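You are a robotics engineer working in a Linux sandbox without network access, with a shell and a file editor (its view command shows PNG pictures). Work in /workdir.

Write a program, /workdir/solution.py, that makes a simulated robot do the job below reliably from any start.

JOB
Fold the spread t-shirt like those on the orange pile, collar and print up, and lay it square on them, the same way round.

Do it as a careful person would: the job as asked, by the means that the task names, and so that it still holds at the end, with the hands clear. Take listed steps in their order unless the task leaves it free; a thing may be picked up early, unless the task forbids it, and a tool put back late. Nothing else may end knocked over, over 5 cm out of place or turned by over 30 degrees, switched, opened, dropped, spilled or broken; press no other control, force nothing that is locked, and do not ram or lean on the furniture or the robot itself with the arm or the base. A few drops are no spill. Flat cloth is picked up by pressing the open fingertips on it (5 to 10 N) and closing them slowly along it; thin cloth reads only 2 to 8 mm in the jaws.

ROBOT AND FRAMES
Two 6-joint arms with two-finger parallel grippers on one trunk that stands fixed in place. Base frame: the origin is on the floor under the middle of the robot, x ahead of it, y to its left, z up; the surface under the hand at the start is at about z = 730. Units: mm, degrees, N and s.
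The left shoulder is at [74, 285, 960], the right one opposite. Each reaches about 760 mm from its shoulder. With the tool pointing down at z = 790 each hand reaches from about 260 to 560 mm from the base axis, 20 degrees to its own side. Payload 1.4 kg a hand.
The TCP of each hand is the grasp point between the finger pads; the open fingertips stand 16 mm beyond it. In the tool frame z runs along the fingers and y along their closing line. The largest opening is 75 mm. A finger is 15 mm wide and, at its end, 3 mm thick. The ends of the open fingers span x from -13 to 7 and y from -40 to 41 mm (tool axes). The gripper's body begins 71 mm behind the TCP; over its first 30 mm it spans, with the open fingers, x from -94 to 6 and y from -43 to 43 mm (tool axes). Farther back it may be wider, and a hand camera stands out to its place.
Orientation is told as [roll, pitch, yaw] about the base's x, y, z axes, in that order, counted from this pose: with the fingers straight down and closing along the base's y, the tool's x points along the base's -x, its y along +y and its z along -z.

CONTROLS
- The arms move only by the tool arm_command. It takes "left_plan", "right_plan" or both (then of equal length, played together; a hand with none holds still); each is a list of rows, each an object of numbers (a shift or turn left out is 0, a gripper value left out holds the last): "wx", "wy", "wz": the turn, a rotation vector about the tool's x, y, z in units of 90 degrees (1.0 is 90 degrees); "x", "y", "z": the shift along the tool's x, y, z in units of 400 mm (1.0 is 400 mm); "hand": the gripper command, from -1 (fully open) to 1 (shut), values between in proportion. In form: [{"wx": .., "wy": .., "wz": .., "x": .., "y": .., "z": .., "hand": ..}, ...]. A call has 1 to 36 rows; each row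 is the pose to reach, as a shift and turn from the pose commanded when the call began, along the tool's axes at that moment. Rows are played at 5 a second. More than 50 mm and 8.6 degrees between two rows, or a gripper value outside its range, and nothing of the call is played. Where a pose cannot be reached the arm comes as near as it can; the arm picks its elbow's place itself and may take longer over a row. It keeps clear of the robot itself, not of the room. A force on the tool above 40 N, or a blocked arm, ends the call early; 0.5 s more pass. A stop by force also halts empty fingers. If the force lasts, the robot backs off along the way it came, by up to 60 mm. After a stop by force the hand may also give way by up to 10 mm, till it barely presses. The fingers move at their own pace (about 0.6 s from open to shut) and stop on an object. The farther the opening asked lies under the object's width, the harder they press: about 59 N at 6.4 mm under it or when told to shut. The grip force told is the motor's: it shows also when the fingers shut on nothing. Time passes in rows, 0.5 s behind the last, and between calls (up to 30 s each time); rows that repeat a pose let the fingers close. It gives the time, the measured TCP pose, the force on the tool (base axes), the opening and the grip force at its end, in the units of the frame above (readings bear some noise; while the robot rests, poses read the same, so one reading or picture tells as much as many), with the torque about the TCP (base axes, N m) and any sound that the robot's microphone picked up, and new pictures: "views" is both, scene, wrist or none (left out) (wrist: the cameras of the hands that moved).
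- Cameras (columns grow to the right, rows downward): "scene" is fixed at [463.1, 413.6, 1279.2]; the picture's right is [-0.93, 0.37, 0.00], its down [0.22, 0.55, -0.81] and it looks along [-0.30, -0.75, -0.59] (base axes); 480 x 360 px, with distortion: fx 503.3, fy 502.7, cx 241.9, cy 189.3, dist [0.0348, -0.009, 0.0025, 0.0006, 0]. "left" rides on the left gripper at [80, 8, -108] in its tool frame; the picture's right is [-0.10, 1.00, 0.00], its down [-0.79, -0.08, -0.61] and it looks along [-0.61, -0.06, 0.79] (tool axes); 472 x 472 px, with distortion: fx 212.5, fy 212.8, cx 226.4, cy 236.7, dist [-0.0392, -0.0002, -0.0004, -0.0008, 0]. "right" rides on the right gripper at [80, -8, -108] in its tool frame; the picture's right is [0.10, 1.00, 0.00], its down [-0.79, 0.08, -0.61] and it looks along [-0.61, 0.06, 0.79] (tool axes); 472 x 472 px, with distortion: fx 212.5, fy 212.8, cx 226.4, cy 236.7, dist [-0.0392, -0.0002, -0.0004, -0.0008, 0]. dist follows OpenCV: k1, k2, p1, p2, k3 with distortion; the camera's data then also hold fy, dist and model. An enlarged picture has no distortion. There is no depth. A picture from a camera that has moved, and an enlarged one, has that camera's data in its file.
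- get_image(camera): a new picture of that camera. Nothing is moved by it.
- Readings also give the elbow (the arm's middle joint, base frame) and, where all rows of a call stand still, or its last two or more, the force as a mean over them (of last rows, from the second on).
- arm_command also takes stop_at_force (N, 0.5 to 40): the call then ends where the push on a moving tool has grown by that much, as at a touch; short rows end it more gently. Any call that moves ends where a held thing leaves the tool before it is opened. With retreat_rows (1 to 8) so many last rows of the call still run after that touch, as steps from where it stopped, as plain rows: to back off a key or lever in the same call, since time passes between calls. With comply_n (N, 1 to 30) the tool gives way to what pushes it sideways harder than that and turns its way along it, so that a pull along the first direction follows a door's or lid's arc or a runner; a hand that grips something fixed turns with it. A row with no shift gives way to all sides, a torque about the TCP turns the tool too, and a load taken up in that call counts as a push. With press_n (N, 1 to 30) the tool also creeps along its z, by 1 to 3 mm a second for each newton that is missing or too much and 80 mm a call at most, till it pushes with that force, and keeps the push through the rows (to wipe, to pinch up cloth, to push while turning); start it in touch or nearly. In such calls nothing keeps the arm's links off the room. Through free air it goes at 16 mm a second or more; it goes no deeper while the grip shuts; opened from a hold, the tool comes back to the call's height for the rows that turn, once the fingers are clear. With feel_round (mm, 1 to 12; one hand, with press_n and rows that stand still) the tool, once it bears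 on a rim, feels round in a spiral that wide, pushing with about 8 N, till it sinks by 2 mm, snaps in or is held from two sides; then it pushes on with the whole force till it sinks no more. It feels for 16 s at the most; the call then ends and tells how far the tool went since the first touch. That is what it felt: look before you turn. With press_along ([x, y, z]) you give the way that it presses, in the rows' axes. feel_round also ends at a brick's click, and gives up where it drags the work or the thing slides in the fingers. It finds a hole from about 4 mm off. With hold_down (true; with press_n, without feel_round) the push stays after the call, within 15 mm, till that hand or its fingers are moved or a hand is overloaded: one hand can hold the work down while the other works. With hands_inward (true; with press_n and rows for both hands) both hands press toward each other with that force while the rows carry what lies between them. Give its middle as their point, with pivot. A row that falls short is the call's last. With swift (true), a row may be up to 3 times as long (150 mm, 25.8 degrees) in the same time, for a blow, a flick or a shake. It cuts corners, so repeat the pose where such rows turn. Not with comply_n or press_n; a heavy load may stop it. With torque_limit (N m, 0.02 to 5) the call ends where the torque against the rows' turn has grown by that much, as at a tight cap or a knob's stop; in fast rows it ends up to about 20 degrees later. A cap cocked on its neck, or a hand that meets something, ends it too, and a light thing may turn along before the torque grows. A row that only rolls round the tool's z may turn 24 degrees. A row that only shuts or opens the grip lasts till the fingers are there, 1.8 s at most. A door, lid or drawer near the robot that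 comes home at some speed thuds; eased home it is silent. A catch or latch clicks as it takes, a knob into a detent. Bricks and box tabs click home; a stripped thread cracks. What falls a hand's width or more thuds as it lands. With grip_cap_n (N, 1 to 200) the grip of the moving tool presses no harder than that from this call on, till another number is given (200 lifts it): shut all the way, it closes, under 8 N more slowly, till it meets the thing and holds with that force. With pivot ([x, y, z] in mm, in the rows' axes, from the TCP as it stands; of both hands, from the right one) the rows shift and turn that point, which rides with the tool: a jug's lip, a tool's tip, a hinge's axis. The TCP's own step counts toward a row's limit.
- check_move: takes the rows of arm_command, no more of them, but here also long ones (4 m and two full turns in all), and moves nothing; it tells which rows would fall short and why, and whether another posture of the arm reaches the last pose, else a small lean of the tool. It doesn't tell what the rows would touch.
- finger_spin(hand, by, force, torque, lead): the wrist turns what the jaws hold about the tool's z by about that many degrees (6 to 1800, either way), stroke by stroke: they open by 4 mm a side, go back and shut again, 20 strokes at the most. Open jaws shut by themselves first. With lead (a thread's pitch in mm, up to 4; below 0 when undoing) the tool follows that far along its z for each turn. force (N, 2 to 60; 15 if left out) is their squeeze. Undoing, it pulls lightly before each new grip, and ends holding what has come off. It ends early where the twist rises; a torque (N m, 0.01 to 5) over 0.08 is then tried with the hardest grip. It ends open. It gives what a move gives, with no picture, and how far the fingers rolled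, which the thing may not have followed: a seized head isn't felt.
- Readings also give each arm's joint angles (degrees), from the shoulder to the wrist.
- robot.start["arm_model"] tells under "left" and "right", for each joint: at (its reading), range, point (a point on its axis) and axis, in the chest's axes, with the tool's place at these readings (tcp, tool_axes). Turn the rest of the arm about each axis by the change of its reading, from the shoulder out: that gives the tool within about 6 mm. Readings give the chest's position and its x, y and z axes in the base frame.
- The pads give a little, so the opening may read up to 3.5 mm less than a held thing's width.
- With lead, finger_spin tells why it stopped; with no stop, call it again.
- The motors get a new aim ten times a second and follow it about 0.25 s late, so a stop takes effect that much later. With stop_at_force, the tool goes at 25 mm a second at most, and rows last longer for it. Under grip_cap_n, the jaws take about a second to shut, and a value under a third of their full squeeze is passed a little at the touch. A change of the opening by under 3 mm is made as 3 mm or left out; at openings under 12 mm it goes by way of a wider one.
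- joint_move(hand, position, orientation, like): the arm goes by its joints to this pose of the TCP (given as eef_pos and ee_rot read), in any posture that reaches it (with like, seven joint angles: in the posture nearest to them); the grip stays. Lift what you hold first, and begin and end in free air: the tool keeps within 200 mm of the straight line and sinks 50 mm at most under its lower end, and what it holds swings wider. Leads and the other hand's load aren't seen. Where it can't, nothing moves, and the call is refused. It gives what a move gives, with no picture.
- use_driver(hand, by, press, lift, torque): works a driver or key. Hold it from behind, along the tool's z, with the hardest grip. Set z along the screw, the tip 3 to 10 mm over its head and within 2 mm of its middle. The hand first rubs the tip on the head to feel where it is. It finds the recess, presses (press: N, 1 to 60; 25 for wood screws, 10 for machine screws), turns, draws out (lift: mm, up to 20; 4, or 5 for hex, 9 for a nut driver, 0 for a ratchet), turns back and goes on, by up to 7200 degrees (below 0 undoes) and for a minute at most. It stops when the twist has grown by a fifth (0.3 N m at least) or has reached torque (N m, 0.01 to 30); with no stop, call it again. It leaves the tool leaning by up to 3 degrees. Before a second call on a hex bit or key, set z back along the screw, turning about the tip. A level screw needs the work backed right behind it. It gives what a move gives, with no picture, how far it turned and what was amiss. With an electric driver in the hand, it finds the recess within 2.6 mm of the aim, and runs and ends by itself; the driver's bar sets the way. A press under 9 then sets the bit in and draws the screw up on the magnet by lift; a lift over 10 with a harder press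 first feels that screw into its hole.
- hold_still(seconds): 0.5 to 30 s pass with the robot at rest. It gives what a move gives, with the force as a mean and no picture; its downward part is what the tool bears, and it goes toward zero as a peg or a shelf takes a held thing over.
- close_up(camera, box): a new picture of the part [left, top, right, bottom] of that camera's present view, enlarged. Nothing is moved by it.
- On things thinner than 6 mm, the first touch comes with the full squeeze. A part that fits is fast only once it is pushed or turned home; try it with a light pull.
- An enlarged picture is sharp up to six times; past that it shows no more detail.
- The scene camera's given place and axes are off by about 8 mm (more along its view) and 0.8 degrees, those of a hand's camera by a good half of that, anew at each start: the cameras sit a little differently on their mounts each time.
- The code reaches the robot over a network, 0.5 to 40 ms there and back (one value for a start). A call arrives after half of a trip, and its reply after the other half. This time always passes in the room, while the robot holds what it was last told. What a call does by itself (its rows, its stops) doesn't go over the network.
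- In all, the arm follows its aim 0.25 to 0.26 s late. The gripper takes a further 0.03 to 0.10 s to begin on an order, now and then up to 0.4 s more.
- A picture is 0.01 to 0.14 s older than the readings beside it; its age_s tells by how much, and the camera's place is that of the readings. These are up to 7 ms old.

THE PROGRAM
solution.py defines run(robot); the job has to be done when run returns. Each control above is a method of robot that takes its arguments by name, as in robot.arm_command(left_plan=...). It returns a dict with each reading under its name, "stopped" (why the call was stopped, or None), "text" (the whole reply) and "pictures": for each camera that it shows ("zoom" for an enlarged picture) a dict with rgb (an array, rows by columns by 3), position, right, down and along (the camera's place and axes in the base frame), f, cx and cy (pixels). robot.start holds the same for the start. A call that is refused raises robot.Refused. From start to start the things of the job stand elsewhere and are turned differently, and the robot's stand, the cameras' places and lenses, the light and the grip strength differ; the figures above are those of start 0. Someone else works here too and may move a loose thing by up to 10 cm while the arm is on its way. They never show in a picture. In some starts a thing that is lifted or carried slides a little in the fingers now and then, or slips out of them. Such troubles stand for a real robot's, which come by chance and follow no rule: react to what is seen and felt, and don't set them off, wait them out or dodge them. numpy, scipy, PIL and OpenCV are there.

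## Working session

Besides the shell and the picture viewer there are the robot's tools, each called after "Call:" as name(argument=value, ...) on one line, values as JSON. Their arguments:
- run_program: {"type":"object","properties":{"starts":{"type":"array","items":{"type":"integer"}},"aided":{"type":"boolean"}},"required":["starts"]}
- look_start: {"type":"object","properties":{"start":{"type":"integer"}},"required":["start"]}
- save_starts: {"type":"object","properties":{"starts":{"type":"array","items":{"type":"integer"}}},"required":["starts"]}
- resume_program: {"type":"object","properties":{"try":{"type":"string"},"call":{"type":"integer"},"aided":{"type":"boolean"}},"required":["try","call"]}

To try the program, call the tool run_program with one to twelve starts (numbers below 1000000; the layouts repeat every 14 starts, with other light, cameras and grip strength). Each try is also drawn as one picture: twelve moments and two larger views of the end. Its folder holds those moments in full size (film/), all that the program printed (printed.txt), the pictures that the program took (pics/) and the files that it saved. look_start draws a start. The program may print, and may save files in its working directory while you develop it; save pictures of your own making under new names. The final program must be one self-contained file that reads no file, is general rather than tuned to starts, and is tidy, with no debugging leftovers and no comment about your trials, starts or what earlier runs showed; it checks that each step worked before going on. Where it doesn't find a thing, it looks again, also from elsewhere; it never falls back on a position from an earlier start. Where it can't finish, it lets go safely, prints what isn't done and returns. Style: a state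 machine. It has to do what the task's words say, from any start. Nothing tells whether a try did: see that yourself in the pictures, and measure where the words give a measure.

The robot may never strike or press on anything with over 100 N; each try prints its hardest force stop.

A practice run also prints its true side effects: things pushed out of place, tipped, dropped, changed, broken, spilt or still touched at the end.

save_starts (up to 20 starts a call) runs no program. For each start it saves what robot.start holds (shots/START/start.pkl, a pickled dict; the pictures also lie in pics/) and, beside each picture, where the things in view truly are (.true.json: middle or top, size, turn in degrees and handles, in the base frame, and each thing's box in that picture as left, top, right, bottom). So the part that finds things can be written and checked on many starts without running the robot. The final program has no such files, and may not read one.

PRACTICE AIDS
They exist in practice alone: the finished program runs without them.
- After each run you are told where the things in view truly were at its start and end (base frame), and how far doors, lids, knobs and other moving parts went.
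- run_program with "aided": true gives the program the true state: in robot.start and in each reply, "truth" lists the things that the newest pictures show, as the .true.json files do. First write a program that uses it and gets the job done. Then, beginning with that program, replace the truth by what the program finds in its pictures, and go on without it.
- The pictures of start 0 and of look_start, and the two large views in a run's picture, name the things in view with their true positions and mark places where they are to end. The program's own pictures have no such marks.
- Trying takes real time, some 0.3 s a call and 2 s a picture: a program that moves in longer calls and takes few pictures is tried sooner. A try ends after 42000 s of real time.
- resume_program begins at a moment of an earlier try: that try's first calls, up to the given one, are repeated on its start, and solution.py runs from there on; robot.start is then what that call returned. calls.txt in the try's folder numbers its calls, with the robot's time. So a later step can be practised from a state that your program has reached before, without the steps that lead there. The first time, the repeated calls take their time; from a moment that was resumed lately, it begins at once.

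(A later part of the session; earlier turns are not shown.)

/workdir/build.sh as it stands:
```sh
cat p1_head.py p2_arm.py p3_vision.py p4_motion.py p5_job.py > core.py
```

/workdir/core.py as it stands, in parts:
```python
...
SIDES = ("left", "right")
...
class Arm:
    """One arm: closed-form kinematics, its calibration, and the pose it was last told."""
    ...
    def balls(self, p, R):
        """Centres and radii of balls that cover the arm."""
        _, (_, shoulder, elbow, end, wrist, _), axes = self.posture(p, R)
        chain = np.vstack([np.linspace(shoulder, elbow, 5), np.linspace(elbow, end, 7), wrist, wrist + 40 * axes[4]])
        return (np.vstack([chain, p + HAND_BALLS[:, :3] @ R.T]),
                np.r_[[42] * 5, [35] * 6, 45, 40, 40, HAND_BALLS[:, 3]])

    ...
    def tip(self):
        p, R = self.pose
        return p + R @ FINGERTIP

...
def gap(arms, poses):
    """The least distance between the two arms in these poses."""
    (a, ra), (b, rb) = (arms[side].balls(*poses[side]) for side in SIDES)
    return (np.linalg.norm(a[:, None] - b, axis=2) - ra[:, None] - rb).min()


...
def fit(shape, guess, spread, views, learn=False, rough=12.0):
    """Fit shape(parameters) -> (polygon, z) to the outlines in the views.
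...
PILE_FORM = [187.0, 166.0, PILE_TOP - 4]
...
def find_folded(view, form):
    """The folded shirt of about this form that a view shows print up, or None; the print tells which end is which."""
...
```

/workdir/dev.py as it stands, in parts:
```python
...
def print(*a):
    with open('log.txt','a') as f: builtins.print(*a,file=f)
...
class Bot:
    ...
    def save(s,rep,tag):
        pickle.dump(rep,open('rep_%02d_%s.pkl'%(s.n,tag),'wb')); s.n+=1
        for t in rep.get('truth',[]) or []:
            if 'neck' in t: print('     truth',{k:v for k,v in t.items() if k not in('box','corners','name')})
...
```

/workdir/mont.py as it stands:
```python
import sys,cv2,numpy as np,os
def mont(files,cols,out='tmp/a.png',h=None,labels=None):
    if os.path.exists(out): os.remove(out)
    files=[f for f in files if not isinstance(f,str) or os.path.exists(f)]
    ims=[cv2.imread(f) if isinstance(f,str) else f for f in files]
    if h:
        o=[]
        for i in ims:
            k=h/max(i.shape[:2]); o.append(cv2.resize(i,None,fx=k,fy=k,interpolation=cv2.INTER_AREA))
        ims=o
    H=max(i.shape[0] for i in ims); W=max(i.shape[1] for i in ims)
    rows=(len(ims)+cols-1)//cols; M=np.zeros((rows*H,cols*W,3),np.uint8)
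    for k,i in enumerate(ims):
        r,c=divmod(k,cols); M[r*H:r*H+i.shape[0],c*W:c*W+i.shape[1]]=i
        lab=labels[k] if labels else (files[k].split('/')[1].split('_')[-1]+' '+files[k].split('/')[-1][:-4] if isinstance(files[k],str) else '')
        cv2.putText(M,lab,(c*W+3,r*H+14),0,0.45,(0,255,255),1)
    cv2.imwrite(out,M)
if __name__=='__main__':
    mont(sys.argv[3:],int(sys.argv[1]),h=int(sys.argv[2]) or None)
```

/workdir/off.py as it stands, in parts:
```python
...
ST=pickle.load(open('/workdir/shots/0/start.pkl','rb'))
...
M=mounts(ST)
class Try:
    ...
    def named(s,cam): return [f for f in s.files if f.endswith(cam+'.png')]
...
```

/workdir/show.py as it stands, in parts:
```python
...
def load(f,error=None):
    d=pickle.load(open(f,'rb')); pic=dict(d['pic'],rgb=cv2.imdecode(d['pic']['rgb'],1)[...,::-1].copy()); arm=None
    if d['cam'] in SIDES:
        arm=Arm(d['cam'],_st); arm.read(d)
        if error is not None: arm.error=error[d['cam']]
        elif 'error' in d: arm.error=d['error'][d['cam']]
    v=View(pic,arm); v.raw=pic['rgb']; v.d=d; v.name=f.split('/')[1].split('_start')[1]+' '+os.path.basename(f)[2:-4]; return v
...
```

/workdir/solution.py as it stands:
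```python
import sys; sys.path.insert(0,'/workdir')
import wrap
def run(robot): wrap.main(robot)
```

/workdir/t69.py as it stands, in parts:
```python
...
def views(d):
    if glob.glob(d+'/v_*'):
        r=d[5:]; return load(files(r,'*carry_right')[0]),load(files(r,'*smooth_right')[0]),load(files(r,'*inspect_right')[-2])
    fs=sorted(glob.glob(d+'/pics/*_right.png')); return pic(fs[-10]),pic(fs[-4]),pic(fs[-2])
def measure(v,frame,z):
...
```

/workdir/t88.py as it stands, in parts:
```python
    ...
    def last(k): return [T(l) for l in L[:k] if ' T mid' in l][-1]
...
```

```bash
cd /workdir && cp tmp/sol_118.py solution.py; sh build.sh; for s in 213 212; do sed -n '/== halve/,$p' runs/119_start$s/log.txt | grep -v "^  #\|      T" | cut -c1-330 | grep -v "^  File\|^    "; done
```

```text
== halve after call 76
  > located [ 494.9 -109.5   89.4   84.    87.    65.2   86.9] 0.98 0.98
  > tracked left [ 1.5  7.8 -0.3] 1.0
  > pressed 0.9
  > overhang left 26
  > tracked right [-0.  -3.7  0.1] 0.78
  > pressed 0.84
  > overhang right 3
  > pressed 0.85
  > overhang again right 12
  > again right
  > tracked right [ 7.  -4.4 -2.4] 0.56
  > pressed 0.78
  > overhang right 5
  > pressed 0.81
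  > overhang again right 15
  > again right
  > tracked right [ 5.6 -4.7 -2.2] 0.57
  > pressed 0.78
  > overhang right 11
  > pressed 0.81
  > overhang again right 22
  > TROUBLE the fingers did not catch the cloth
== recover after call 148
  joint_move left None
  joint_move right None
  > forms ('shift', 0.48) ('side', 0.79) ('halve', 0.94) ('carry', 0.74)
== halve after call 159
  > located [ 465.4 -118.8   86.    89.5   96.    59.8   78.9] 0.95 0.95
  > tracked left [ 0.9 11.9  0.5] 0.93
  > pressed 0.92
  > overhang left 24
  > tracked right [-0.3 -4.9  0. ] 0.6
  > pressed 0.8
  > overhang right 8
  > pressed 0.76
  > overhang again right 17
  > grips [46.2 27.4] [ 0.7 11.5] [ 43.  -53.1] [-0.3 -4.9]
  > PROBE base 14 [14, 12, 21, 29, 31, 27, 25, 25, 28, 34, 36, 35, 39, 40] every row is in reach
  >    row [427.1 -60.2 762.4] [523.7 -85.1 752.7] [23.8 65.8 40.6 61.3 -5.2 -8. ]
  >    row [426.  -64.9 763.8] [535.2 -82.8 778.5] [22.5 63.6 39.2 62.1 -8.4 -7.1]
  >    row [422.4 -68.5 759.6] [540.3 -87.  795.1] [ 20.1  63.8  35.7  65.6 -13.8  -6. ]
  >    row [418.6 -72.  754.5] [541.9 -92.6 802. ] [ 17.7  64.4  33.7  67.6 -19.2  -5. ]
  >    row [417.1 -77.6 757.4] [542.6 -98.3 806.2] [ 15.4  65.7  31.6  69.7 -24.5  -3.8]
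  >    row [418.4 -81.3 762. ] [ 543.  -103.6  811. ] [ 14.5  62.   37.9  65.2 -25.3  -2.8]
  >    row [419.8 -85.  766.7] [ 543.4 -108.9  815.8] [ 13.6  58.9  43.2  61.1 -26.   -1.8]
  >    row [420.4 -94.1 775.7] [ 541.6 -120.2  823.6] [ 11.9  54.2  51.3  55.4 -27.4   0.3]
  >    row [ 420.5 -103.7  784.6] [ 539.8 -131.4  831.5] [ 10.1  50.   58.1  50.1 -28.7   2.6]
  >    row [ 420.6 -113.3  793.5] [ 538.  -142.6  839.3] [  8.3  46.3  64.2  45.3 -30.1   4.9]
  >    row [ 420.8 -122.9  802.3] [ 536.2 -153.8  847.1] [  6.5  42.8  69.7  40.6 -31.4   7.3]
  >    row [ 417.5 -142.   812.4] [ 531.1 -172.8  857.8] [  4.4  41.5  68.7  45.4 -32.3   3.2]
  >    row [ 418.4 -157.6  822.5] [ 534.3 -189.8  872.5] [  2.3  40.5  66.9  48.6 -33.    0.9]
  >    row [ 417.6 -174.3  833.3] [ 534.4 -207.2  884.3] [  0.1  39.7  65.4  51.9 -33.7  -1.5]
  check every row is in reach
  > LONG True
  > PROBE apart6 14 [14, 13, 21, 31, 34, 29, 27, 26, 28, 34, 41, 41, 42, 43] every row is in reach
  > PROBE apart12 14 [15, 14, 22, 32, 36, 31, 28, 27, 29, 33, 40, 41, 41, 42] every row is in reach
  > PROBE apart20 14 [15, 15, 25, 33, 37, 34, 32, 30, 30, 34, 39, 40, 41, 42] every row is in reach
  > PROBE left yaw -8 14 [14, 14, 23, 31, 35, 30, 27, 26, 27, 33, 34, 33, 37, 38] every row is in reach
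  > PROBE right yaw -8 14 [12, 8, 11, 15, 16, 12, 10, 10, 14, 21, 29, 30, 31, 30] every row is in reach
  > PROBE left yaw 8 14 [13, 11, 18, 26, 27, 24, 23, 24, 28, 35, 38, 38, 41, 42] every row is in reach
  > PROBE right yaw 8 13 [18, 22, 39, 46, 42, 39, 39, 42, 40, 37, 37, 41, 40] every row is in reach
  > PROBE left tilt -8 14 [13, 11, 20, 21, 21, 18, 18, 20, 27, 30, 25, 26, 29, 30] every row is in reach
  > PROBE right tilt -8 13 [15, 16, 29, 33, 31, 31, 31, 34, 39, 45, 43, 46, 46] every row is in reach
  > PROBE left tilt 8 14 [15, 14, 22, 30, 36, 32, 28, 26, 28, 32, 38, 40, 41, 41] every row is in reach
  > PROBE right tilt 8 14 [14, 11, 15, 19, 19, 17, 17, 19, 24, 30, 27, 24, 28, 30] every row is in reach
  > PROBE left roll -8 14 [16, 15, 25, 34, 38, 36, 36, 38, 42, 43, 40, 42, 45, 46] every row is in reach
  > PROBE right roll -8 13 [11, 9, 18, 24, 18, 14, 14, 18, 25, 29, 26, 28, 32] every row is in reach
  > PROBE left roll 8 15 [13, 11, 21, 26, 29, 23, 19, 14, 13, 16, 21, 29, 30, 31, 32] every row is in reach
  > PROBE right roll 8 15 [15, 14, 22, 30, 36, 38, 36, 35, 35, 38, 43, 44, 44, 46, 46] every row is in reach
  > PROBE right lower 14 [14, 12, 18, 24, 25, 22, 22, 22, 26, 33, 31, 29, 32, 34] every row is in reach
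  > PROBE left higher 14 [14, 11, 16, 20, 25, 22, 21, 22, 26, 33, 30, 29, 32, 33] every row is in reach
Traceback (most recent call last):
SystemError: probed

== halve after call 74
  > located [ 500.  -113.5   93.6   72.8   85.9   75.1   86.7] 0.96 0.96
  > tracked left [-8.4  7.4 -0.4] 0.96
  > pressed 0.94
  > overhang left 29
  > tracked right [-13.5   6.7   1.3] 0.46
  > pressed 0.85
  > overhang right 23
  > grips [41.1 51. ] [-8.3  7.8] [ 34.2 -53.3] [-14.1   8.2]
  > PROBE base 14 [15, 16, 21, 26, 30, 29, 28, 29, 32, 37, 43, 43, 45, 46] every row is in reach
  >    row [431.4 -67.5 764.8] [529.5 -79.8 731.5] [ 24.4  67.6  42.2  56.1  -5.7 -13.1]
  >    row [433.1 -70.1 765.3] [543.6 -79.6 752.4] [ 22.8  65.9  41.1  56.1  -8.6 -12.6]
  >    row [434.6 -70.2 759.2] [553.5 -85.2 766.3] [ 20.2  66.4  37.3  58.8 -13.9 -11.7]
  >    row [436.  -73.2 757.9] [558.1 -92.7 770. ] [ 17.6  67.8  34.4  60.9 -19.3 -10.8]
  >    row [438.4 -77.5 760.9] [566.3 -98.9 779.4] [ 15.1  69.1  30.9  62.8 -24.6  -9.6]
  >    row [438.6 -82.7 765.5] [ 568.4 -103.8  789.7] [ 14.2  66.8  33.4  61.5 -25.3  -8.6]
  >    row [438.9 -87.9 770.2] [ 570.4 -108.7  800. ] [ 13.4  64.7  35.6  60.3 -26.   -7.5]
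  >    row [439.8 -97.1 779.2] [ 572.8 -119.1  808.2] [ 11.7  62.7  38.3  58.7 -27.4  -5.3]
  >    row [ 440.7 -106.3  788.2] [ 573.1 -130.   816. ] [ 10.   60.9  40.7  57.8 -28.7  -3. ]
  >    row [ 441.7 -115.5  797.2] [ 573.4 -140.9  823.9] [  8.4  59.2  42.8  57.  -30.1  -0.8]
  >    row [ 442.7 -124.7  806.1] [ 573.6 -151.7  831.7] [  6.7  57.6  44.7  56.3 -31.4   1.5]
  >    row [ 441.2 -143.9  816.4] [ 575.4 -170.1  848.4] [  4.8  57.1  41.3  61.4 -32.1  -2.4]
  >    row [ 444.1 -159.1  826.8] [ 576.1 -187.4  859. ] [  2.9  57.1  38.9  65.1 -32.6  -4.6]
  >    row [ 445.4 -175.4  837.7] [ 576.2 -204.7  867.1] [  1.   57.6  35.8  69.2 -33.2  -6.8]
  check every row is in reach
  > LONG True
  > PROBE apart6 14 [16, 17, 23, 29, 33, 31, 30, 30, 33, 37, 43, 43, 45, 45] every row is in reach
  > PROBE apart12 14 [16, 17, 25, 32, 38, 35, 33, 32, 34, 37, 42, 43, 45, 46] every row is in reach
  > PROBE apart20 14 [17, 19, 27, 36, 43, 40, 37, 35, 36, 39, 43, 45, 46, 47] every row is in reach
  > PROBE left yaw -8 14 [15, 18, 23, 29, 35, 33, 31, 31, 32, 36, 41, 41, 43, 44] every row is in reach
  > PROBE right yaw -8 14 [16, 12, 13, 15, 15, 13, 12, 12, 16, 21, 27, 27, 29, 30] every row is in reach
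  > PROBE left yaw 8 14 [15, 14, 18, 22, 25, 25, 25, 28, 32, 38, 44, 45, 46, 47] every row is in reach
  > PROBE right yaw 8 13 [17, 23, 33, 36, 37, 38, 42, 45, 43, 42, 43, 45, 44] every row is in reach
  > PROBE left tilt -8 14 [14, 14, 17, 19, 21, 21, 21, 24, 30, 36, 33, 42, 42, 42] every row is in reach
  > PROBE right tilt -8 13 [17, 18, 26, 33, 32, 31, 33, 37, 43, 46, 46, 46, 47] every row is in reach
  > PROBE left tilt 8 14 [17, 18, 24, 32, 40, 37, 35, 35, 35, 38, 41, 43, 44, 45] every row is in reach
  > PROBE right tilt 8 14 [16, 15, 19, 23, 26, 25, 24, 25, 28, 34, 38, 40, 41, 41] every row is in reach
  > PROBE left roll -8 14 [14, 20, 26, 33, 40, 40, 40, 42, 46, 50, 52, 57, 57, 56] every row is in reach
  > PROBE right roll -8 13 [16, 12, 15, 17, 16, 15, 16, 20, 26, 33, 34, 35, 36] every row is in reach
  > PROBE left roll 8 15 [17, 13, 17, 20, 23, 20, 18, 17, 17, 19, 23, 29, 31, 34, 37] every row is in reach
  > PROBE right roll 8 14 [17, 20, 29, 38, 45, 42, 41, 41, 44, 48, 53, 53, 55, 55] every row is in reach
  > PROBE right lower 13 [18, 23, 28, 32, 31, 29, 31, 34, 39, 45, 44, 46, 47] every row is in reach
  > PROBE left higher 14 [13, 18, 23, 28, 32, 30, 29, 31, 34, 39, 45, 44, 46, 46] every row is in reach
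Traceback (most recent call last):
SystemError: probed
```

```bash
cd /workdir && sed -n '/== halve/,/== recover/p' runs/119_start213/log.txt | grep -v "      T" | cut -c1-200 | head -75; python - <<'EOF'
for s in (213,212):
    L=[l.split() for l in open(f'/workdir/runs/118_start{s}/calls.txt') if l[0].isdigit()]
    out=[];last=0
    for n,t,_,name in [l[:4] for l in L]:
        out.append(f'{n}:{name[:3] if name!="arm_command" else ""}{float(t)-last:.1f}'); last=float(t)
    print(s,' '.join(out[66:(290 if s==213 else 165)]))
EOF
```

```text
== halve after call 76
  #77 t81.4 r497 l tip[453,250,992] err[-1,1,-1] told[-1,-4,12] F[0,1,-1] op 74.5/0 | r tip[445,-90,986] err[0,0,-3] told[-6,-2,7] F[5,3,3] op 74.9/0 
  > located [ 494.9 -109.5   89.4   84.    87.    65.2   86.9] 0.98 0.98
  #81 t84.0 r501 r tip[315,-427,976] err[1,3,1] told[-6,-3,-1] F[-1,-2,0] op 74.9/0 
  #82 t86.7 r502 l tip[430,-88,812] err[-5,2,-9] told[4,-1,-4] F[-2,1,0] op 74.5/0 
  > tracked left [ 1.5  7.8 -0.3] 1.0
  #84 t87.6 r504 l tip[432,-88,788] err[-1,-2,4] told[2,6,-17] F[0,-2,2] op 47.6/0 
  #85 t88.3 r505 l tip[433,-86,764] err[0,0,3] told[1,6,-17] F[0,0,1] op 47.6/0 
  #86 t89.0 r511 l tip[433,-86,750] err[0,0,3] told[-1,5,-16] F[0,0,2] op 47.6/0 
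  #87 t90.4 r525 l tip[434,-86,738] err[1,0,3] told[-15,17,-39] F[-3,1,10] op 47.6/0 
  > pressed 0.9
  > overhang left 26
  #89 t92.6 r563 l tip[452,-74,739] err[-6,-11,4] told[-8,28,-39] F[-3,-2,13] op 3.1/13 
  #90 t93.3 r579 l tip[452,-74,739] err[-6,-11,3] told[-8,28,-39] F[-2,-2,11] op 3.1/13 
  #92 t95.7 r626 l tip[451,-69,748] err[-1,4,-5] told[2,-6,13] F[4,-2,-1] op 3.1/12 
  #93 t99.1 r677 r tip[568,-91,811] err[-5,0,-10] told[3,3,-3] F[-5,-2,0] op 74.9/0 
  > tracked right [-0.  -3.7  0.1] 0.78
  #95 t99.9 r688 r tip[568,-94,784] err[-5,1,0] told[8,-2,-8] F[-6,-2,0] op 47.9/0 
  #96 t100.6 r693 r tip[573,-94,767] err[0,2,6] told[-2,-4,-19] F[1,0,1] op 47.9/0 
  #97 t101.4 r698 r tip[574,-94,753] err[1,2,5] told[-4,-4,-19] F[1,0,1] op 47.9/0 
  #98 t102.9 r708 r tip[565,-97,723] err[-7,-1,-13] told[-14,-9,-28] F[3,2,7] op 47.9/0 
  > pressed 0.84
  > overhang right 3
  #100 t104.0 r716 r tip[566,-97,750] err[-7,-1,-11] told[6,0,20] F[0,0,-2] op 47.9/0 
  #101 t104.9 r722 r tip[565,-83,781] err[0,2,-3] told[-4,-1,9] F[4,1,-1] op 47.9/0 
  #102 t105.6 r727 r tip[565,-83,773] err[0,2,11] told[-1,-2,-18] F[1,0,2] op 47.9/0 
  #103 t106.4 r732 r tip[565,-85,749] err[0,0,1] told[-3,-3,-15] F[1,0,2] op 47.9/0 
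  #104 t107.7 r741 r tip[558,-88,725] err[-6,-2,-11] told[-15,-9,-29] F[-2,0,7] op 47.9/0 
  #105 t108.4 r748 r tip[558,-87,725] err[-7,-2,-12] told[-19,-11,-35] F[1,0,8] op 47.9/0 
  > pressed 0.85
  > overhang again right 12
  #107 t110.7 r787 r tip[550,-75,725] err[1,-8,-12] told[-26,-5,-35] F[5,1,10] op 0.0/29 
  #108 t111.4 r799 r tip[550,-75,725] err[1,-8,-12] told[-26,-5,-35] F[4,0,10] op 0.0/29 
  > again right
  #110 t112.4 r816 r tip[555,-76,725] err[5,-8,-11] told[-30,-5,-36] F[3,-1,8] op 47.2/0 
  #111 t113.5 r835 r tip[550,-68,769] err[0,-1,-7] told[1,7,20] F[1,-1,0] op 47.6/0 
  #112 t115.3 r852 r tip[569,-87,820] err[0,0,-1] told[0,-1,-11] F[1,1,1] op 74.5/0 
  > tracked right [ 7.  -4.4 -2.4] 0.56
  #114 t116.6 r868 r tip[578,-92,783] err[1,2,-2] told[4,-2,-4] F[-7,-2,0] op 47.6/0 
  #115 t117.4 r876 r tip[576,-93,768] err[0,1,6] told[-2,-4,-20] F[-1,1,1] op 47.6/0 
  #116 t118.1 r885 r tip[575,-93,753] err[-1,1,4] told[-2,-3,-18] F[1,1,2] op 47.6/0 
  #117 t119.7 r903 r tip[568,-96,723] err[-8,-2,-13] told[-13,-8,-28] F[-1,0,6] op 47.6/0 
  #118 t120.4 r912 r tip[567,-96,722] err[-9,-2,-14] told[-17,-10,-34] F[-3,0,7] op 47.6/0 
  > pressed 0.78
  > overhang right 5
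  #120 t121.4 r926 r tip[572,-95,745] err[-4,-1,-16] told[8,1,29] F[1,0,-2] op 47.6/0 
  #121 t122.6 r939 r tip[566,-82,782] err[-3,2,-2] told[-2,1,8] F[6,2,-1] op 47.6/0 
  #122 t123.3 r946 r tip[568,-82,774] err[-1,2,12] told[-1,-1,-19] F[1,0,1] op 47.6/0 
  #123 t124.2 r957 r tip[568,-83,750] err[-1,1,2] told[-3,-3,-16] F[2,0,2] op 47.6/0 
  #124 t125.5 r973 r tip[559,-86,725] err[-9,-2,-11] told[-12,-9,-29] F[-2,-2,6] op 47.6/0 
  #125 t126.3 r983 r tip[559,-87,724] err[-9,-3,-12] told[-17,-11,-37] F[-2,-1,7] op 47.6/0 
  > pressed 0.81
  > overhang again right 15
  #127 t128.5 r1010 r tip[551,-74,724] err[2,-13,-12] told[-29,-1,-37] F[5,0,11] op 0.0/41 
  #128 t129.2 r1019 r tip[551,-74,724] err[2,-13,-12] told[-29,-1,-37] F[5,0,11] op 0.0/40 
  > again right
  #130 t130.4 r1035 r tip[557,-73,726] err[8,-12,-11] told[-34,-2,-39] F[0,-2,8] op 47.2/0 
  #131 t131.6 r1047 r tip[549,-60,768] err[0,0,-8] told[0,6,21] F[1,0,0] op 47.6/0 
  #132 t133.4 r1069 r tip[563,-82,819] err[-2,-1,-3] told[1,-1,-4] F[-6,-3,0] op 74.5/0 
  > tracked right [ 5.6 -4.7 -2.2] 0.57
  #134 t134.8 r1088 r tip[571,-90,783] err[0,-1,-1] told[-2,-2,-13] F[0,1,1] op 47.6/0 
  #135 t135.5 r1097 r tip[572,-89,765] err[1,0,4] told[-3,-2,-18] F[0,0,1] op 47.6/0 
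  #136 t136.2 r1107 r tip[573,-89,752] err[2,1,4] told[-5,-3,-18] F[-1,1,1] op 47.6/0 
  #137 t137.8 r1123 r tip[563,-92,724] err[-8,-3,-12] told[-14,-7,-29] F[-6,-2,5] op 47.6/0 
  #138 t138.7 r1136 r tip[563,-92,723] err[-8,-3,-13] told[-20,-10,-38] F[-1,-1,8] op 47.6/0 
  > pressed 0.78
  > overhang right 11
  #140 t139.8 r1148 r tip[567,-92,744] err[-4,-2,-17] told[8,2,31] F[1,0,-2] op 47.6/0 
  #141 t140.5 r1157 r tip[567,-79,780] err[4,0,-4] told[-5,1,13] F[7,3,0] op 47.6/0 
  #142 t141.2 r1167 r tip[562,-78,771] err[-2,2,10] told[2,0,-10] F[1,0,1] op 47.6/0 
  #143 t142.0 r1175 r tip[563,-78,753] err[0,1,4] told[-3,-3,-18] F[0,0,2] op 47.6/0 
  #144 t143.4 r1191 r tip[557,-82,725] err[-6,-3,-11] told[-15,-9,-30] F[2,-1,8] op 47.6/0 
  > pressed 0.81
  > overhang again right 22
  #146 t145.6 r1215 r tip[547,-66,726] err[7,-14,-10] told[-28,3,-30] F[5,0,8] op 0.0/24 
213 67:4.0 68:get0.0 69:get0.0 70:get0.1 71:2.4 72:2.8 73:get0.0 74:1.3 75:0.7 76:0.7 77:1.4 78:get0.0 79:2.3 80:0.7 81:2.2 82:3.3 83:get0.0 84:0.8 85:0.7 86:0.8 87:1.5 88:0.8 89:get0.1 90:0.9 91:0.8 92:0.7 93:0.8 94:1.7 95:get0.0 96:2.2 97:0.7 98:1.8 99:0.7 100:1.4 101:1.1 102:1.6 103:joi0.7 104:joi0.7 105:3.0 106:2.4 107:get0.0 108:get0.1 109:get0.0 110:1.5 111:get0.0 112:get0.0 113:get0.1 114:2.4 115:2.8 116:get0.0 117:1.0 118:0.7 119:0.7 120:1.4 121:get0.0 122:2.2 123:0.7 124:2.1 125:3.2 126:get0.0 127:1.3 128:0.7 129:0.8 130:1.3 131:0.7 132:get0.0 133:1.0 134:0.9 135:0.9 136:0.7 137:1.4 138:0.7 139:get0.0 140:2.2 141:0.7 142:2.0 143:0.8 144:0.9 145:1.1 146:1.7 147:joi0.7 148:joi0.7 149:2.8 150:2.3 151:get0.1 152:get0.0 153:get0.1 154:1.5 155:get0.0 156:get0.0 157:get0.1 158:2.5 159:2.7 160:get0.0 161:1.2 162:0.7 163:0.8 164:1.3 165:0.7 166:get0.0 167:2.2 168:0.8 169:2.1 170:3.1 171:get0.0 172:1.3 173:0.8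 174:0.7 175:1.3 176:0.8 177:get0.0 178:1.1 179:0.7 180:0.8 181:0.7 182:1.3 183:0.8 184:get0.0 185:2.2 186:0.8 187:1.9 188:0.7 189:1.4 190:1.3 191:1.6 192:joi0.7 193:joi0.8 194:2.7 195:2.4 196:get0.0 197:get0.0 198:get0.1 199:1.5 200:get0.0 201:get0.1 202:get0.0 203:2.5 204:3.0 205:get0.0 206:1.0 207:0.8 208:0.8 209:1.3 210:get0.0 211:2.2 212:0.8 213:2.1 214:3.0 215:get0.0 216:1.3 217:0.8 218:0.7 219:1.3 220:0.8 221:0.7 222:get0.0 223:1.2 224:0.7 225:0.8 226:0.7 227:1.3 228:0.8 229:get0.0 230:2.2 231:0.7 232:2.4 233:0.7 234:1.4 235:1.3 236:1.6 237:joi0.7 238:joi0.8 239:2.7 240:2.3 241:get0.1 242:get0.0 243:get0.0 244:1.6 245:get0.1 246:get0.0 247:get0.1 248:2.4 249:2.8 250:get0.0 251:1.5 252:0.7 253:0.8 254:1.3 255:get0.0 256:2.2 257:0.8 258:2.1 259:2.9 260:get0.0 261:1.4 262:0.7 263:0.7 264:1.4 265:0.9 266:get0.0 267:1.1 268:0.7 269:0.8 270:0.7 271:1.3 272:0.8 273:get0.0 274:2.3 275:0.7 276:2.4 277:1.1 278:1.8 279:get0.0 280:0.8 281:0.7 282:0.8 283:1.3 284:get0.0 285:1.0 286:0.9 287:0.8 288:0.7 289:1.5 290:0.8
212 67:get0.1 68:get0.0 69:2.4 70:2.9 71:get0.0 72:1.3 73:0.9 74:0.7 75:1.5 76:get0.0 77:2.4 78:0.7 79:1.1 80:1.2 81:1.7 82:get0.0 83:1.0 84:0.7 85:0.8 86:1.3 87:get0.0 88:2.2 89:0.7 90:2.0 91:3.3 92:get0.0 93:0.8 94:0.7 95:0.8 96:1.5 97:get0.0 98:1.0 99:0.7 100:0.9 101:0.9 102:1.5 103:get0.1 104:2.1 105:0.8 106:0.9 107:1.1 108:1.8 109:get0.0 110:0.9 111:0.8 112:0.7 113:1.6 114:get0.0 115:2.2 116:0.7 117:1.1 118:1.2 119:1.7 120:get0.0 121:1.3 122:0.8 123:0.7 124:1.5 125:get0.0 126:2.2 127:0.7 128:1.4 129:1.2 130:1.9 131:joi0.7 132:joi0.8 133:2.9 134:2.3 135:get0.1 136:get0.0 137:get0.0 138:1.5 139:get0.0 140:get0.1 141:get0.0 142:2.5 143:2.9 144:get0.1 145:1.0 146:0.7 147:0.9 148:1.4 149:get0.0 150:2.7 151:0.8 152:1.9 153:3.3 154:get0.0 155:0.9 156:0.7 157:0.8 158:1.5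 159:get0.0 160:1.0 161:0.8 162:0.7 163:0.7 164:1.3 165:get0.1
```

View /workdir/runs/118_start213/film.png

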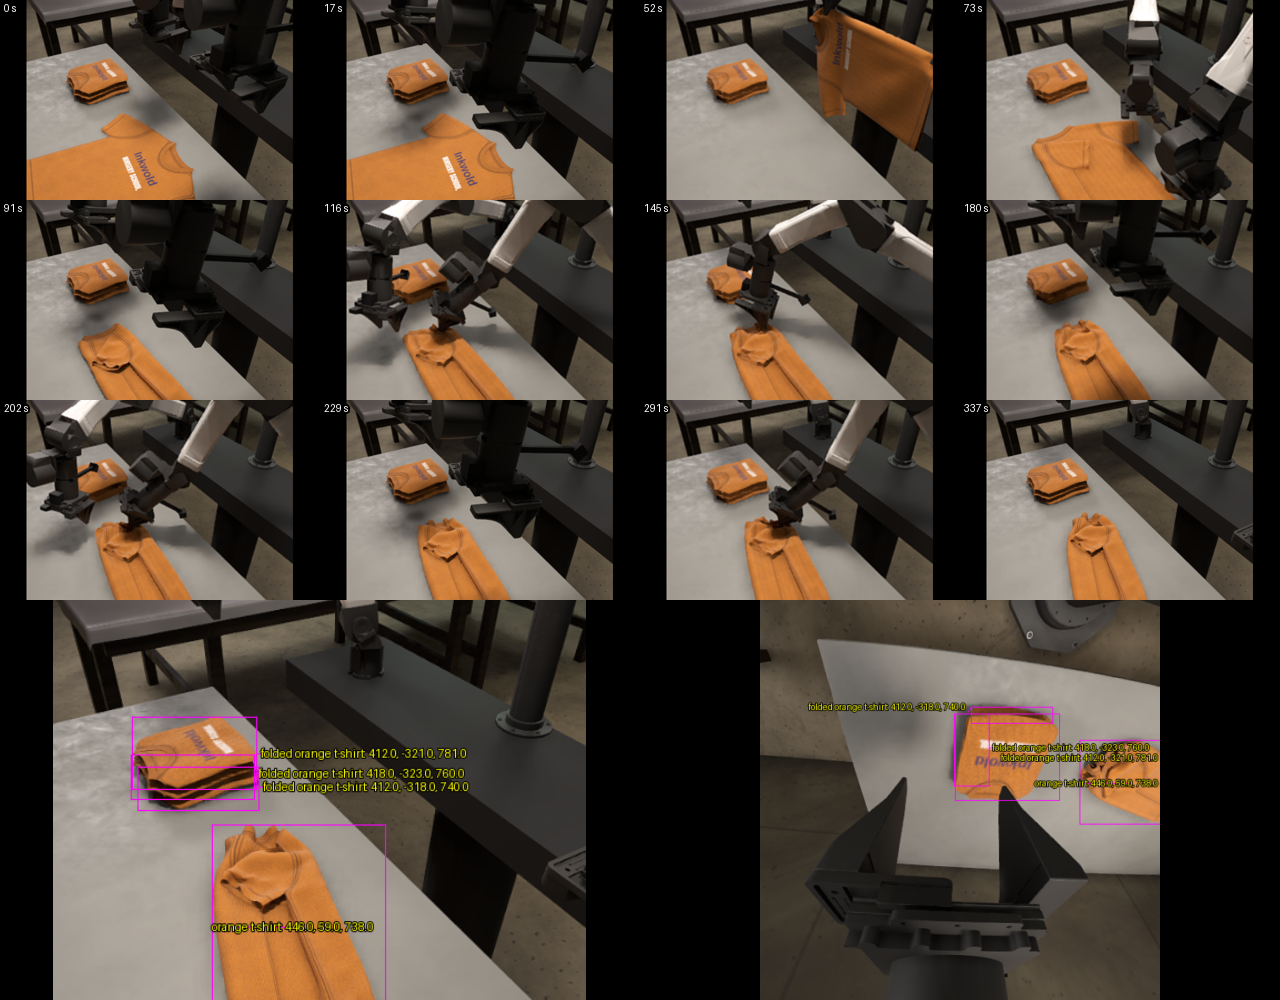

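```bash
cd /workdir; cat > t95.py <<'EOF'
from off import *
def closest(arms,ps):
    (a,ra),(b,rb)=(arms[s].balls(*ps[s]) for s in SIDES); D=np.linalg.norm(a[:,None]-b,axis=2)-ra[:,None]-rb
    return round(D.min()),tuple(map(int,np.unravel_index(D.argmin(),D.shape)))
arms={h:Arm(h,ST) for h in SIDES}
cases=[]
for d in sorted(glob.glob('runs/119_*')+glob.glob('runs/107_*')+glob.glob('runs/070_*')):
    T=pickle.load(open(d+'/trace.pkl','rb')); last={}; out=[]
    for a,b in zip(T,T[1:]+[None]):
        last[a['side']]=a
        if a['state']=='halve' and a['side']=='right' and a['rows']==8 and a['op']<12 and last['left']['n']<a['n'] and last['left']['op']<10:
            ps={h:last[h]['told'] for h in SIDES}; out.append((closest(arms,ps),gap(arms,{h:last[h]['reading'] for h in SIDES}).round(),a['op'])); cases.append((d,last['left'],a))
    print(d[5:],out)
pickle.dump(cases,open('tmp/cases.pkl','wb'))
EOF
python t95.py
cat > t96.py <<'EOF'
# touch height error of each arm vs final skew and overhang, clean runs
from off import *
from t69 import views,measure
rows=[]
for run in ('071','072','093','118'):
  for d in sorted(glob.glob(f'runs/{run}_start*')):
    s=int(d.split('start')[1])
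    if s==213: continue
    t=Try(run,s); z={}
    for h in SIDES:
        zs=[]
        for f in t.named(h)[3:]:
            pic=json.load(open(f[:-3]+'json')); R=np.array([pic['right'],pic['down'],pic['along']]).T@M[h][1].T; U,_,V=np.linalg.svd(R); R=U@V
            a=t.arms[h]; a.reading=np.array(pic['position'])-R@M[h][0],R
            if a.tip[2]<752: zs.append(a.tip[2])
        z[h]=np.mean(zs[:3])
    p,b,f=views(d); g=find_folded(p,PILE_FORM); g=fit(folded_shape,g,[20,20,10,10,10,1],[p])[0]
    r=measure(f,g[:3],812)[0]; rows.append([s,z['left'],z['right'],*r]); print(np.array(rows[-1]).round(),flush=True)
A=np.array(rows); np.save('tmp/t96.npy',A)
for k,n in ((1,'zl'),(2,'zr')): print(n,A[:,k].mean(),A[:,k].std(),np.corrcoef(np.nan_to_num(A[:,[k]+list(range(3,A.shape[1]))]).T)[0,1:].round(2).tolist())
print('ang,u,v | +y side x4 | -y side x4 | collar end x3 | fold end x3')
print(A[-11:,3:].mean(0)); print(A[-11:,3:].std(0))
EOF
time python t96.py | tail -16
```

```text
070_start148 [((-7, (18, 13)), np.float64(24.0), 3.9)]
070_start149 [((29, (18, 13)), np.float64(39.0), 3.2)]
070_start150 [((37, (18, 13)), np.float64(44.0), 3.9)]
070_start151 [((9, (18, 13)), np.float64(23.0), 2.9)]
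070_start153 [((31, (18, 13)), np.float64(33.0), 4.2)]
070_start155 [((0, (18, 13)), np.float64(27.0), 2.7)]
070_start156 [((5, (18, 13)), np.float64(19.0), 4.5)]
070_start157 [((7, (18, 13)), np.float64(24.0), 3.5)]
070_start158 [((12, (18, 13)), np.float64(23.0), 2.9)]
070_start161 [((30, (18, 13)), np.float64(36.0), 2.6)]
070_start166 [((5, (18, 13)), np.float64(28.0), 3.0)]
070_start168 [((-13, (18, 13)), np.float64(17.0), 2.9)]
107_start196 [((0, (18, 13)), np.float64(14.0), 1.7), ((-11, (16, 13)), np.float64(-6.0), 2.6)]
107_start197 [((11, (18, 13)), np.float64(33.0), 3.8)]
107_start198 [((0, (18, 13)), np.float64(18.0), 2.8)]
107_start199 [((3, (18, 13)), np.float64(18.0), 5.1)]
107_start200 [((0, (18, 13)), np.float64(28.0), 1.7), ((-13, (18, 13)), np.float64(6.0), 3.4)]
107_start201 [((10, (18, 13)), np.float64(26.0), 5.1)]
107_start202 [((2, (18, 13)), np.float64(19.0), 3.2)]
107_start203 [((8, (18, 13)), np.float64(40.0), 4.1)]
107_start204 [((0, (18, 13)), np.float64(25.0), 2.8)]
107_start205 [((10, (18, 13)), np.float64(33.0), 2.6)]
107_start206 [((17, (18, 13)), np.float64(38.0), 3.0)]
107_start207 [((22, (18, 13)), np.float64(29.0), 2.3)]
119_start212 [((2, (18, 13)), np.float64(20.0), 2.7)]
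119_start213 [((0, (18, 13)), np.float64(16.0), 0.0), ((-2, (18, 13)), np.float64(14.0), 0.0), ((-6, (18, 13)), np.float64(3.0), 0.0), ((14, (18, 13)), np.float64(26.0), 3.5)]
[ 208.  734.  735.   -8.  135.    0. -107. -108.  -98.  -86.   74.   76.   82.   86.    6.    5.   -5.  185.  185.  180.]
[209. 731. 733.  -1. 131.   3. -88. -91. -85. -81.  91.  89.  88.  88.   5.  13.   2. 185. 187. 183.]
[210. 736. 741.  -5. 136.   2. -93. -98. -93. -88.  80.  79.  80.  81.  15.  15.   3. 187. 188. 180.]
[211. 728. 732.   1. 139.  -3. -95. -94. -90. -85.  92.  88.  87.  83.  10.  17.  19. 182. 188. 187.]
[ 212.  734.  739.   -9.  121.    4. -104. -101.  -93.  -86.   70.   73.   80.   86.    5.    7.   -6.  183.  187.  181.]
[214. 739. 730.   6. 141.  -1. -83. -84. -82. -83.  90.  86.  84.  78.  -3.   5.   2. 186. 192. 186.]
[215. 737. 732.   1. 152.   6. -77. -96. -93. -89.  97.  96.  92.  88.  13.  25.  23. 190. 198. 196.]
[216. 730. 732.   3. 146.  -4. -94. -96. -94. -93.  95.  92.  86.  81.   5.  16.  15. 185. 193. 197.]
[217. 730. 739.  -7. 134.   6. -95. -99. -90. -84.  85.  86.  90.  95.  -2.   0.  -1. 179. 184. 177.]
[218. 730. 737.  -1. 139.   4. -90. -93. -91. -84.  87.  87.  88.  86.  14.  14.   5. 183. 186. 180.]
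[219. 727. 735.   7. 130.   1. -85. -86. -86. -88. 102.  96.  90.  81.  -3.   9.   4. 181. 185. 190.]
zl 732.1831853955231 3.5437498278339747 [0.01, 0.2, 0.2, 0.08, 0.24, 0.23, 0.16, -0.1, -0.03, -0.07, -0.17, 0.06, 0.08, 0.11, 0.32, 0.24, 0.17]
zr 733.8318841279595 4.923026106144754 [-0.17, -0.5, 0.14, -0.21, -0.19, -0.06, 0.12, -0.23, -0.34, -0.22, 0.11, -0.13, -0.06, -0.27, -0.67, -0.74, -0.67]
ang,u,v | +y side x4 | -y side x4 | collar end x3 | fold end x3
[ -1. 137.   2. -92. -95. -90. -86.  88.  86.  86.  85.   6.  11.   6. 184. 188. 185.]
[5. 8. 3. 8. 6. 4. 3. 9. 7. 4. 4. 6. 7. 9. 3. 4. 6.]
real	0m15.959s
user	0m12.942s
sys	0m0.587s
```

```bash
cd /workdir && cat t78.py t79.py | head -70; python - <<'EOF'
import numpy as np
np.set_printoptions(precision=0,suppress=True,linewidth=200)
A=np.load('/workdir/tmp/t96.npy')
for l in range(14):
    B=A[A[:,0]%14==l]; print(l,[(int(b[0]),int(round(b[3]))) for b in B])
for k in range(4):
    B=A[12*k:12*k+12]; print(B[:,3].mean().round(1),B[:,3].std().round(1),B[:,3])
EOF
```

```text
# final skew against the geometry of the carry (clean runs)
import sys
from off import *
from t69 import measure
rows=[]
for run,starts in (('049',range(148,160)),('071',range(172,184)),('072',range(184,196))):
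    for st in starts:
        try:
            t=Try(run,st); fs=t.named('right')
            if run in('048','049') and False: continue
            pile=t.pile(); shirt=bundle(t); vs=[t.view(fs[-4]),t.view(fs[-3])]
            g=find_folded(vs[0],pile[3:]+(0,0,30)); laid=fit(folded_shape,g,[20,20,8,15,15,1],vs,rough=20.0)[0]
        except Exception as e: print(run,st,repr(e)); continue
        if abs(wrap(shirt[2]+90))>40: continue
        arm=t.arms['right']; yaw=shirt[2]+90; spin=wrap(pile[2]-shirt[2])-2
        across=tool(yaw,0,BITE_ROLL)[:,1]*OPEN/2; R0=arm.touching(at(place(shirt,(shirt[3]+15,0)),TABLE+1)+across,yaw,roll=BITE_ROLL)[1]; fold=R0.T@at(heading(yaw),0)
        banks=[np.degrees(np.arcsin((arm.holding(at(place(pile,uv),TABLE+z),tool(yaw+spin*share,0,roll))[1]@fold)[2])) for uv,z,share,roll in CARRYING]
        rows.append([int(run),st,pile[0],pile[1],shirt[0],shirt[2],shirt[3],shirt[4],banks[0],banks[2],wrap(laid[2]-pile[2])+(2 if run<'071' else 0),local(pile,place(laid,(laid[3]/2,0)))[1],laid[4]-shirt[4]])
X=np.array(rows); np.save('tmp/t78.npy',X); K='run st px py bx bang blen bwid bank0 bank2 skew side dwid'.split()
np.set_printoptions(precision=0); print(X[np.argsort(X[:,2])]); np.set_printoptions(precision=2); print(K); print(X.mean(0)); print(X.std(0))
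for y in (10,11,12): print(K[y],np.array([np.corrcoef(X[:,i],X[:,y])[0,1] for i in range(len(K))]))
# near shoulder before laying against the final outline
import sys
from off import *
from show import load,files,top
from mont import mont
def profile(v,pile,z,us):
    vs=np.arange(-160,160,1.); xy=grid(pile[:3],us,vs); c,seen=v.sample(v.cloth,xy,z); c=c*seen
    lo=np.array([vs[r>0].min() if r.any() else np.nan for r in c]); hi=np.array([vs[r>0].max() if r.any() else np.nan for r in c]); return lo,hi
def cases():
    for run,starts in (('049',range(148,160)),('071',range(172,184)),('072',range(184,196))):
        for st in starts:
            t=Try(run,st); fs=t.named('right')
            try: pile=t.pile()
            except Exception: continue
            yield f'{run} {st}',pile,t.view(fs[-5],4),t.view(fs[-4]),t.view(fs[-2])
    import re
    for run in ('066','067','068','069','070'):
        for d in sorted(glob.glob(f'runs/{run}_start*')):
            r=d[5:]; Y=files(r,'*lay_right'); S=files(r,'*smooth_right'); I=files(r,'*inspect_right')
            if len(Y)!=2 or len(I)!=2: continue
            l=[l for l in open(d+'/log.txt') if '> pile [' in l][-1]; pile=np.array(re.findall(r'-?\d+\.?\d*',l),float)[:6]
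            v=load(Y[0]); v.tip=v.arm.tip; yield r.replace('_start',' '),pile,v,load(S[0]),load(I[0])
if __name__=='__main__':
    rows=[];ims=[];lab=[]
    for name,pile,h,a,b in cases():
        us=np.arange(-170,-20,2.); lo,hi=profile(h,pile,742,us); tip=local(pile,h.tip[:2]); end=us[~np.isnan(lo)].min()
        near=np.nanmin(lo[us<end+70]); 
        l,hh=profile(b,pile,812,np.arange(20,170,2.)); f=[l[:30].min() if not np.isnan(l[:30]).all() else np.nan,np.nanmax(hh[:30]),np.nanmin(l[-25:]),np.nanmax(hh[-25:])]; f[0]=np.nanmin(l[:30])
        rows.append([near,end,tip[1],*f,(f[0]+f[1])/2,(f[2]+f[3])/2]); lab.append(name+' %.0f>%.0f'%(near,f[0]))
        c=place(pile,(-70,0)); im=top([h],742,c[0]-130,c[0]+130,c[1]-60,c[1]+170,1.25); ims.append(im)
    X=np.array(rows); K='near end tipv Fnear Ffar Gnear Gfar Fmid Gmid'.split(); pickle.dump((K,X,lab),open('tmp/t79.pkl','wb'))
    np.set_printoptions(precision=2); print(K,len(X)); print(X.mean(0)); print(X.std(0))
    for y in range(3,9): print(K[y],np.array([np.corrcoef(X[:,i],X[:,y])[0,1] for i in range(len(K))]))
    o=np.argsort(X[:,7]); pick=list(o[:8])+list(o[len(o)//2-4:len(o)//2+4])+list(o[-8:]); mont([ims[i] for i in pick],8,labels=[lab[i] for i in pick])
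0 [(182, 1), (196, 0), (210, -5)]
1 [(183, -1), (197, 0), (211, 1)]
2 [(184, -3), (198, -6), (212, -9)]
3 [(185, 4), (199, -8)]
4 [(172, 4), (186, 1), (200, -1), (214, 6)]
5 [(173, -1), (187, 0), (201, -3), (215, 1)]
6 [(174, 1), (188, -6), (202, 4), (216, 3)]
7 [(175, -4), (189, 0), (203, 2), (217, -7)]
8 [(176, 2), (190, -5), (204, -2), (218, -1)]
9 [(177, 0), (191, 8), (205, 1), (219, 7)]
10 [(178, -3), (192, -11), (206, -2)]
11 [(179, 0), (193, 5), (207, -2)]
12 [(180, -3), (194, -8), (208, -8)]
13 [(181, 1), (195, 1), (209, -1)]
-0.2 2.3 [ 4. -1.  1. -4.  2.  0. -3.  0. -3.  1.  1. -1.]
-1.3 5.4 [ -3.   4.   1.  -0.  -6.  -0.  -5.   8. -11.   5.  -8.   1.]
-1.5 3.1 [-0. -0. -6. -8. -1. -3.  4.  2. -2.  1. -2. -2.]
-1.2 5.2 [-8. -1. -5.  1. -9.  6.  1.  3. -7. -1.  7.]
```

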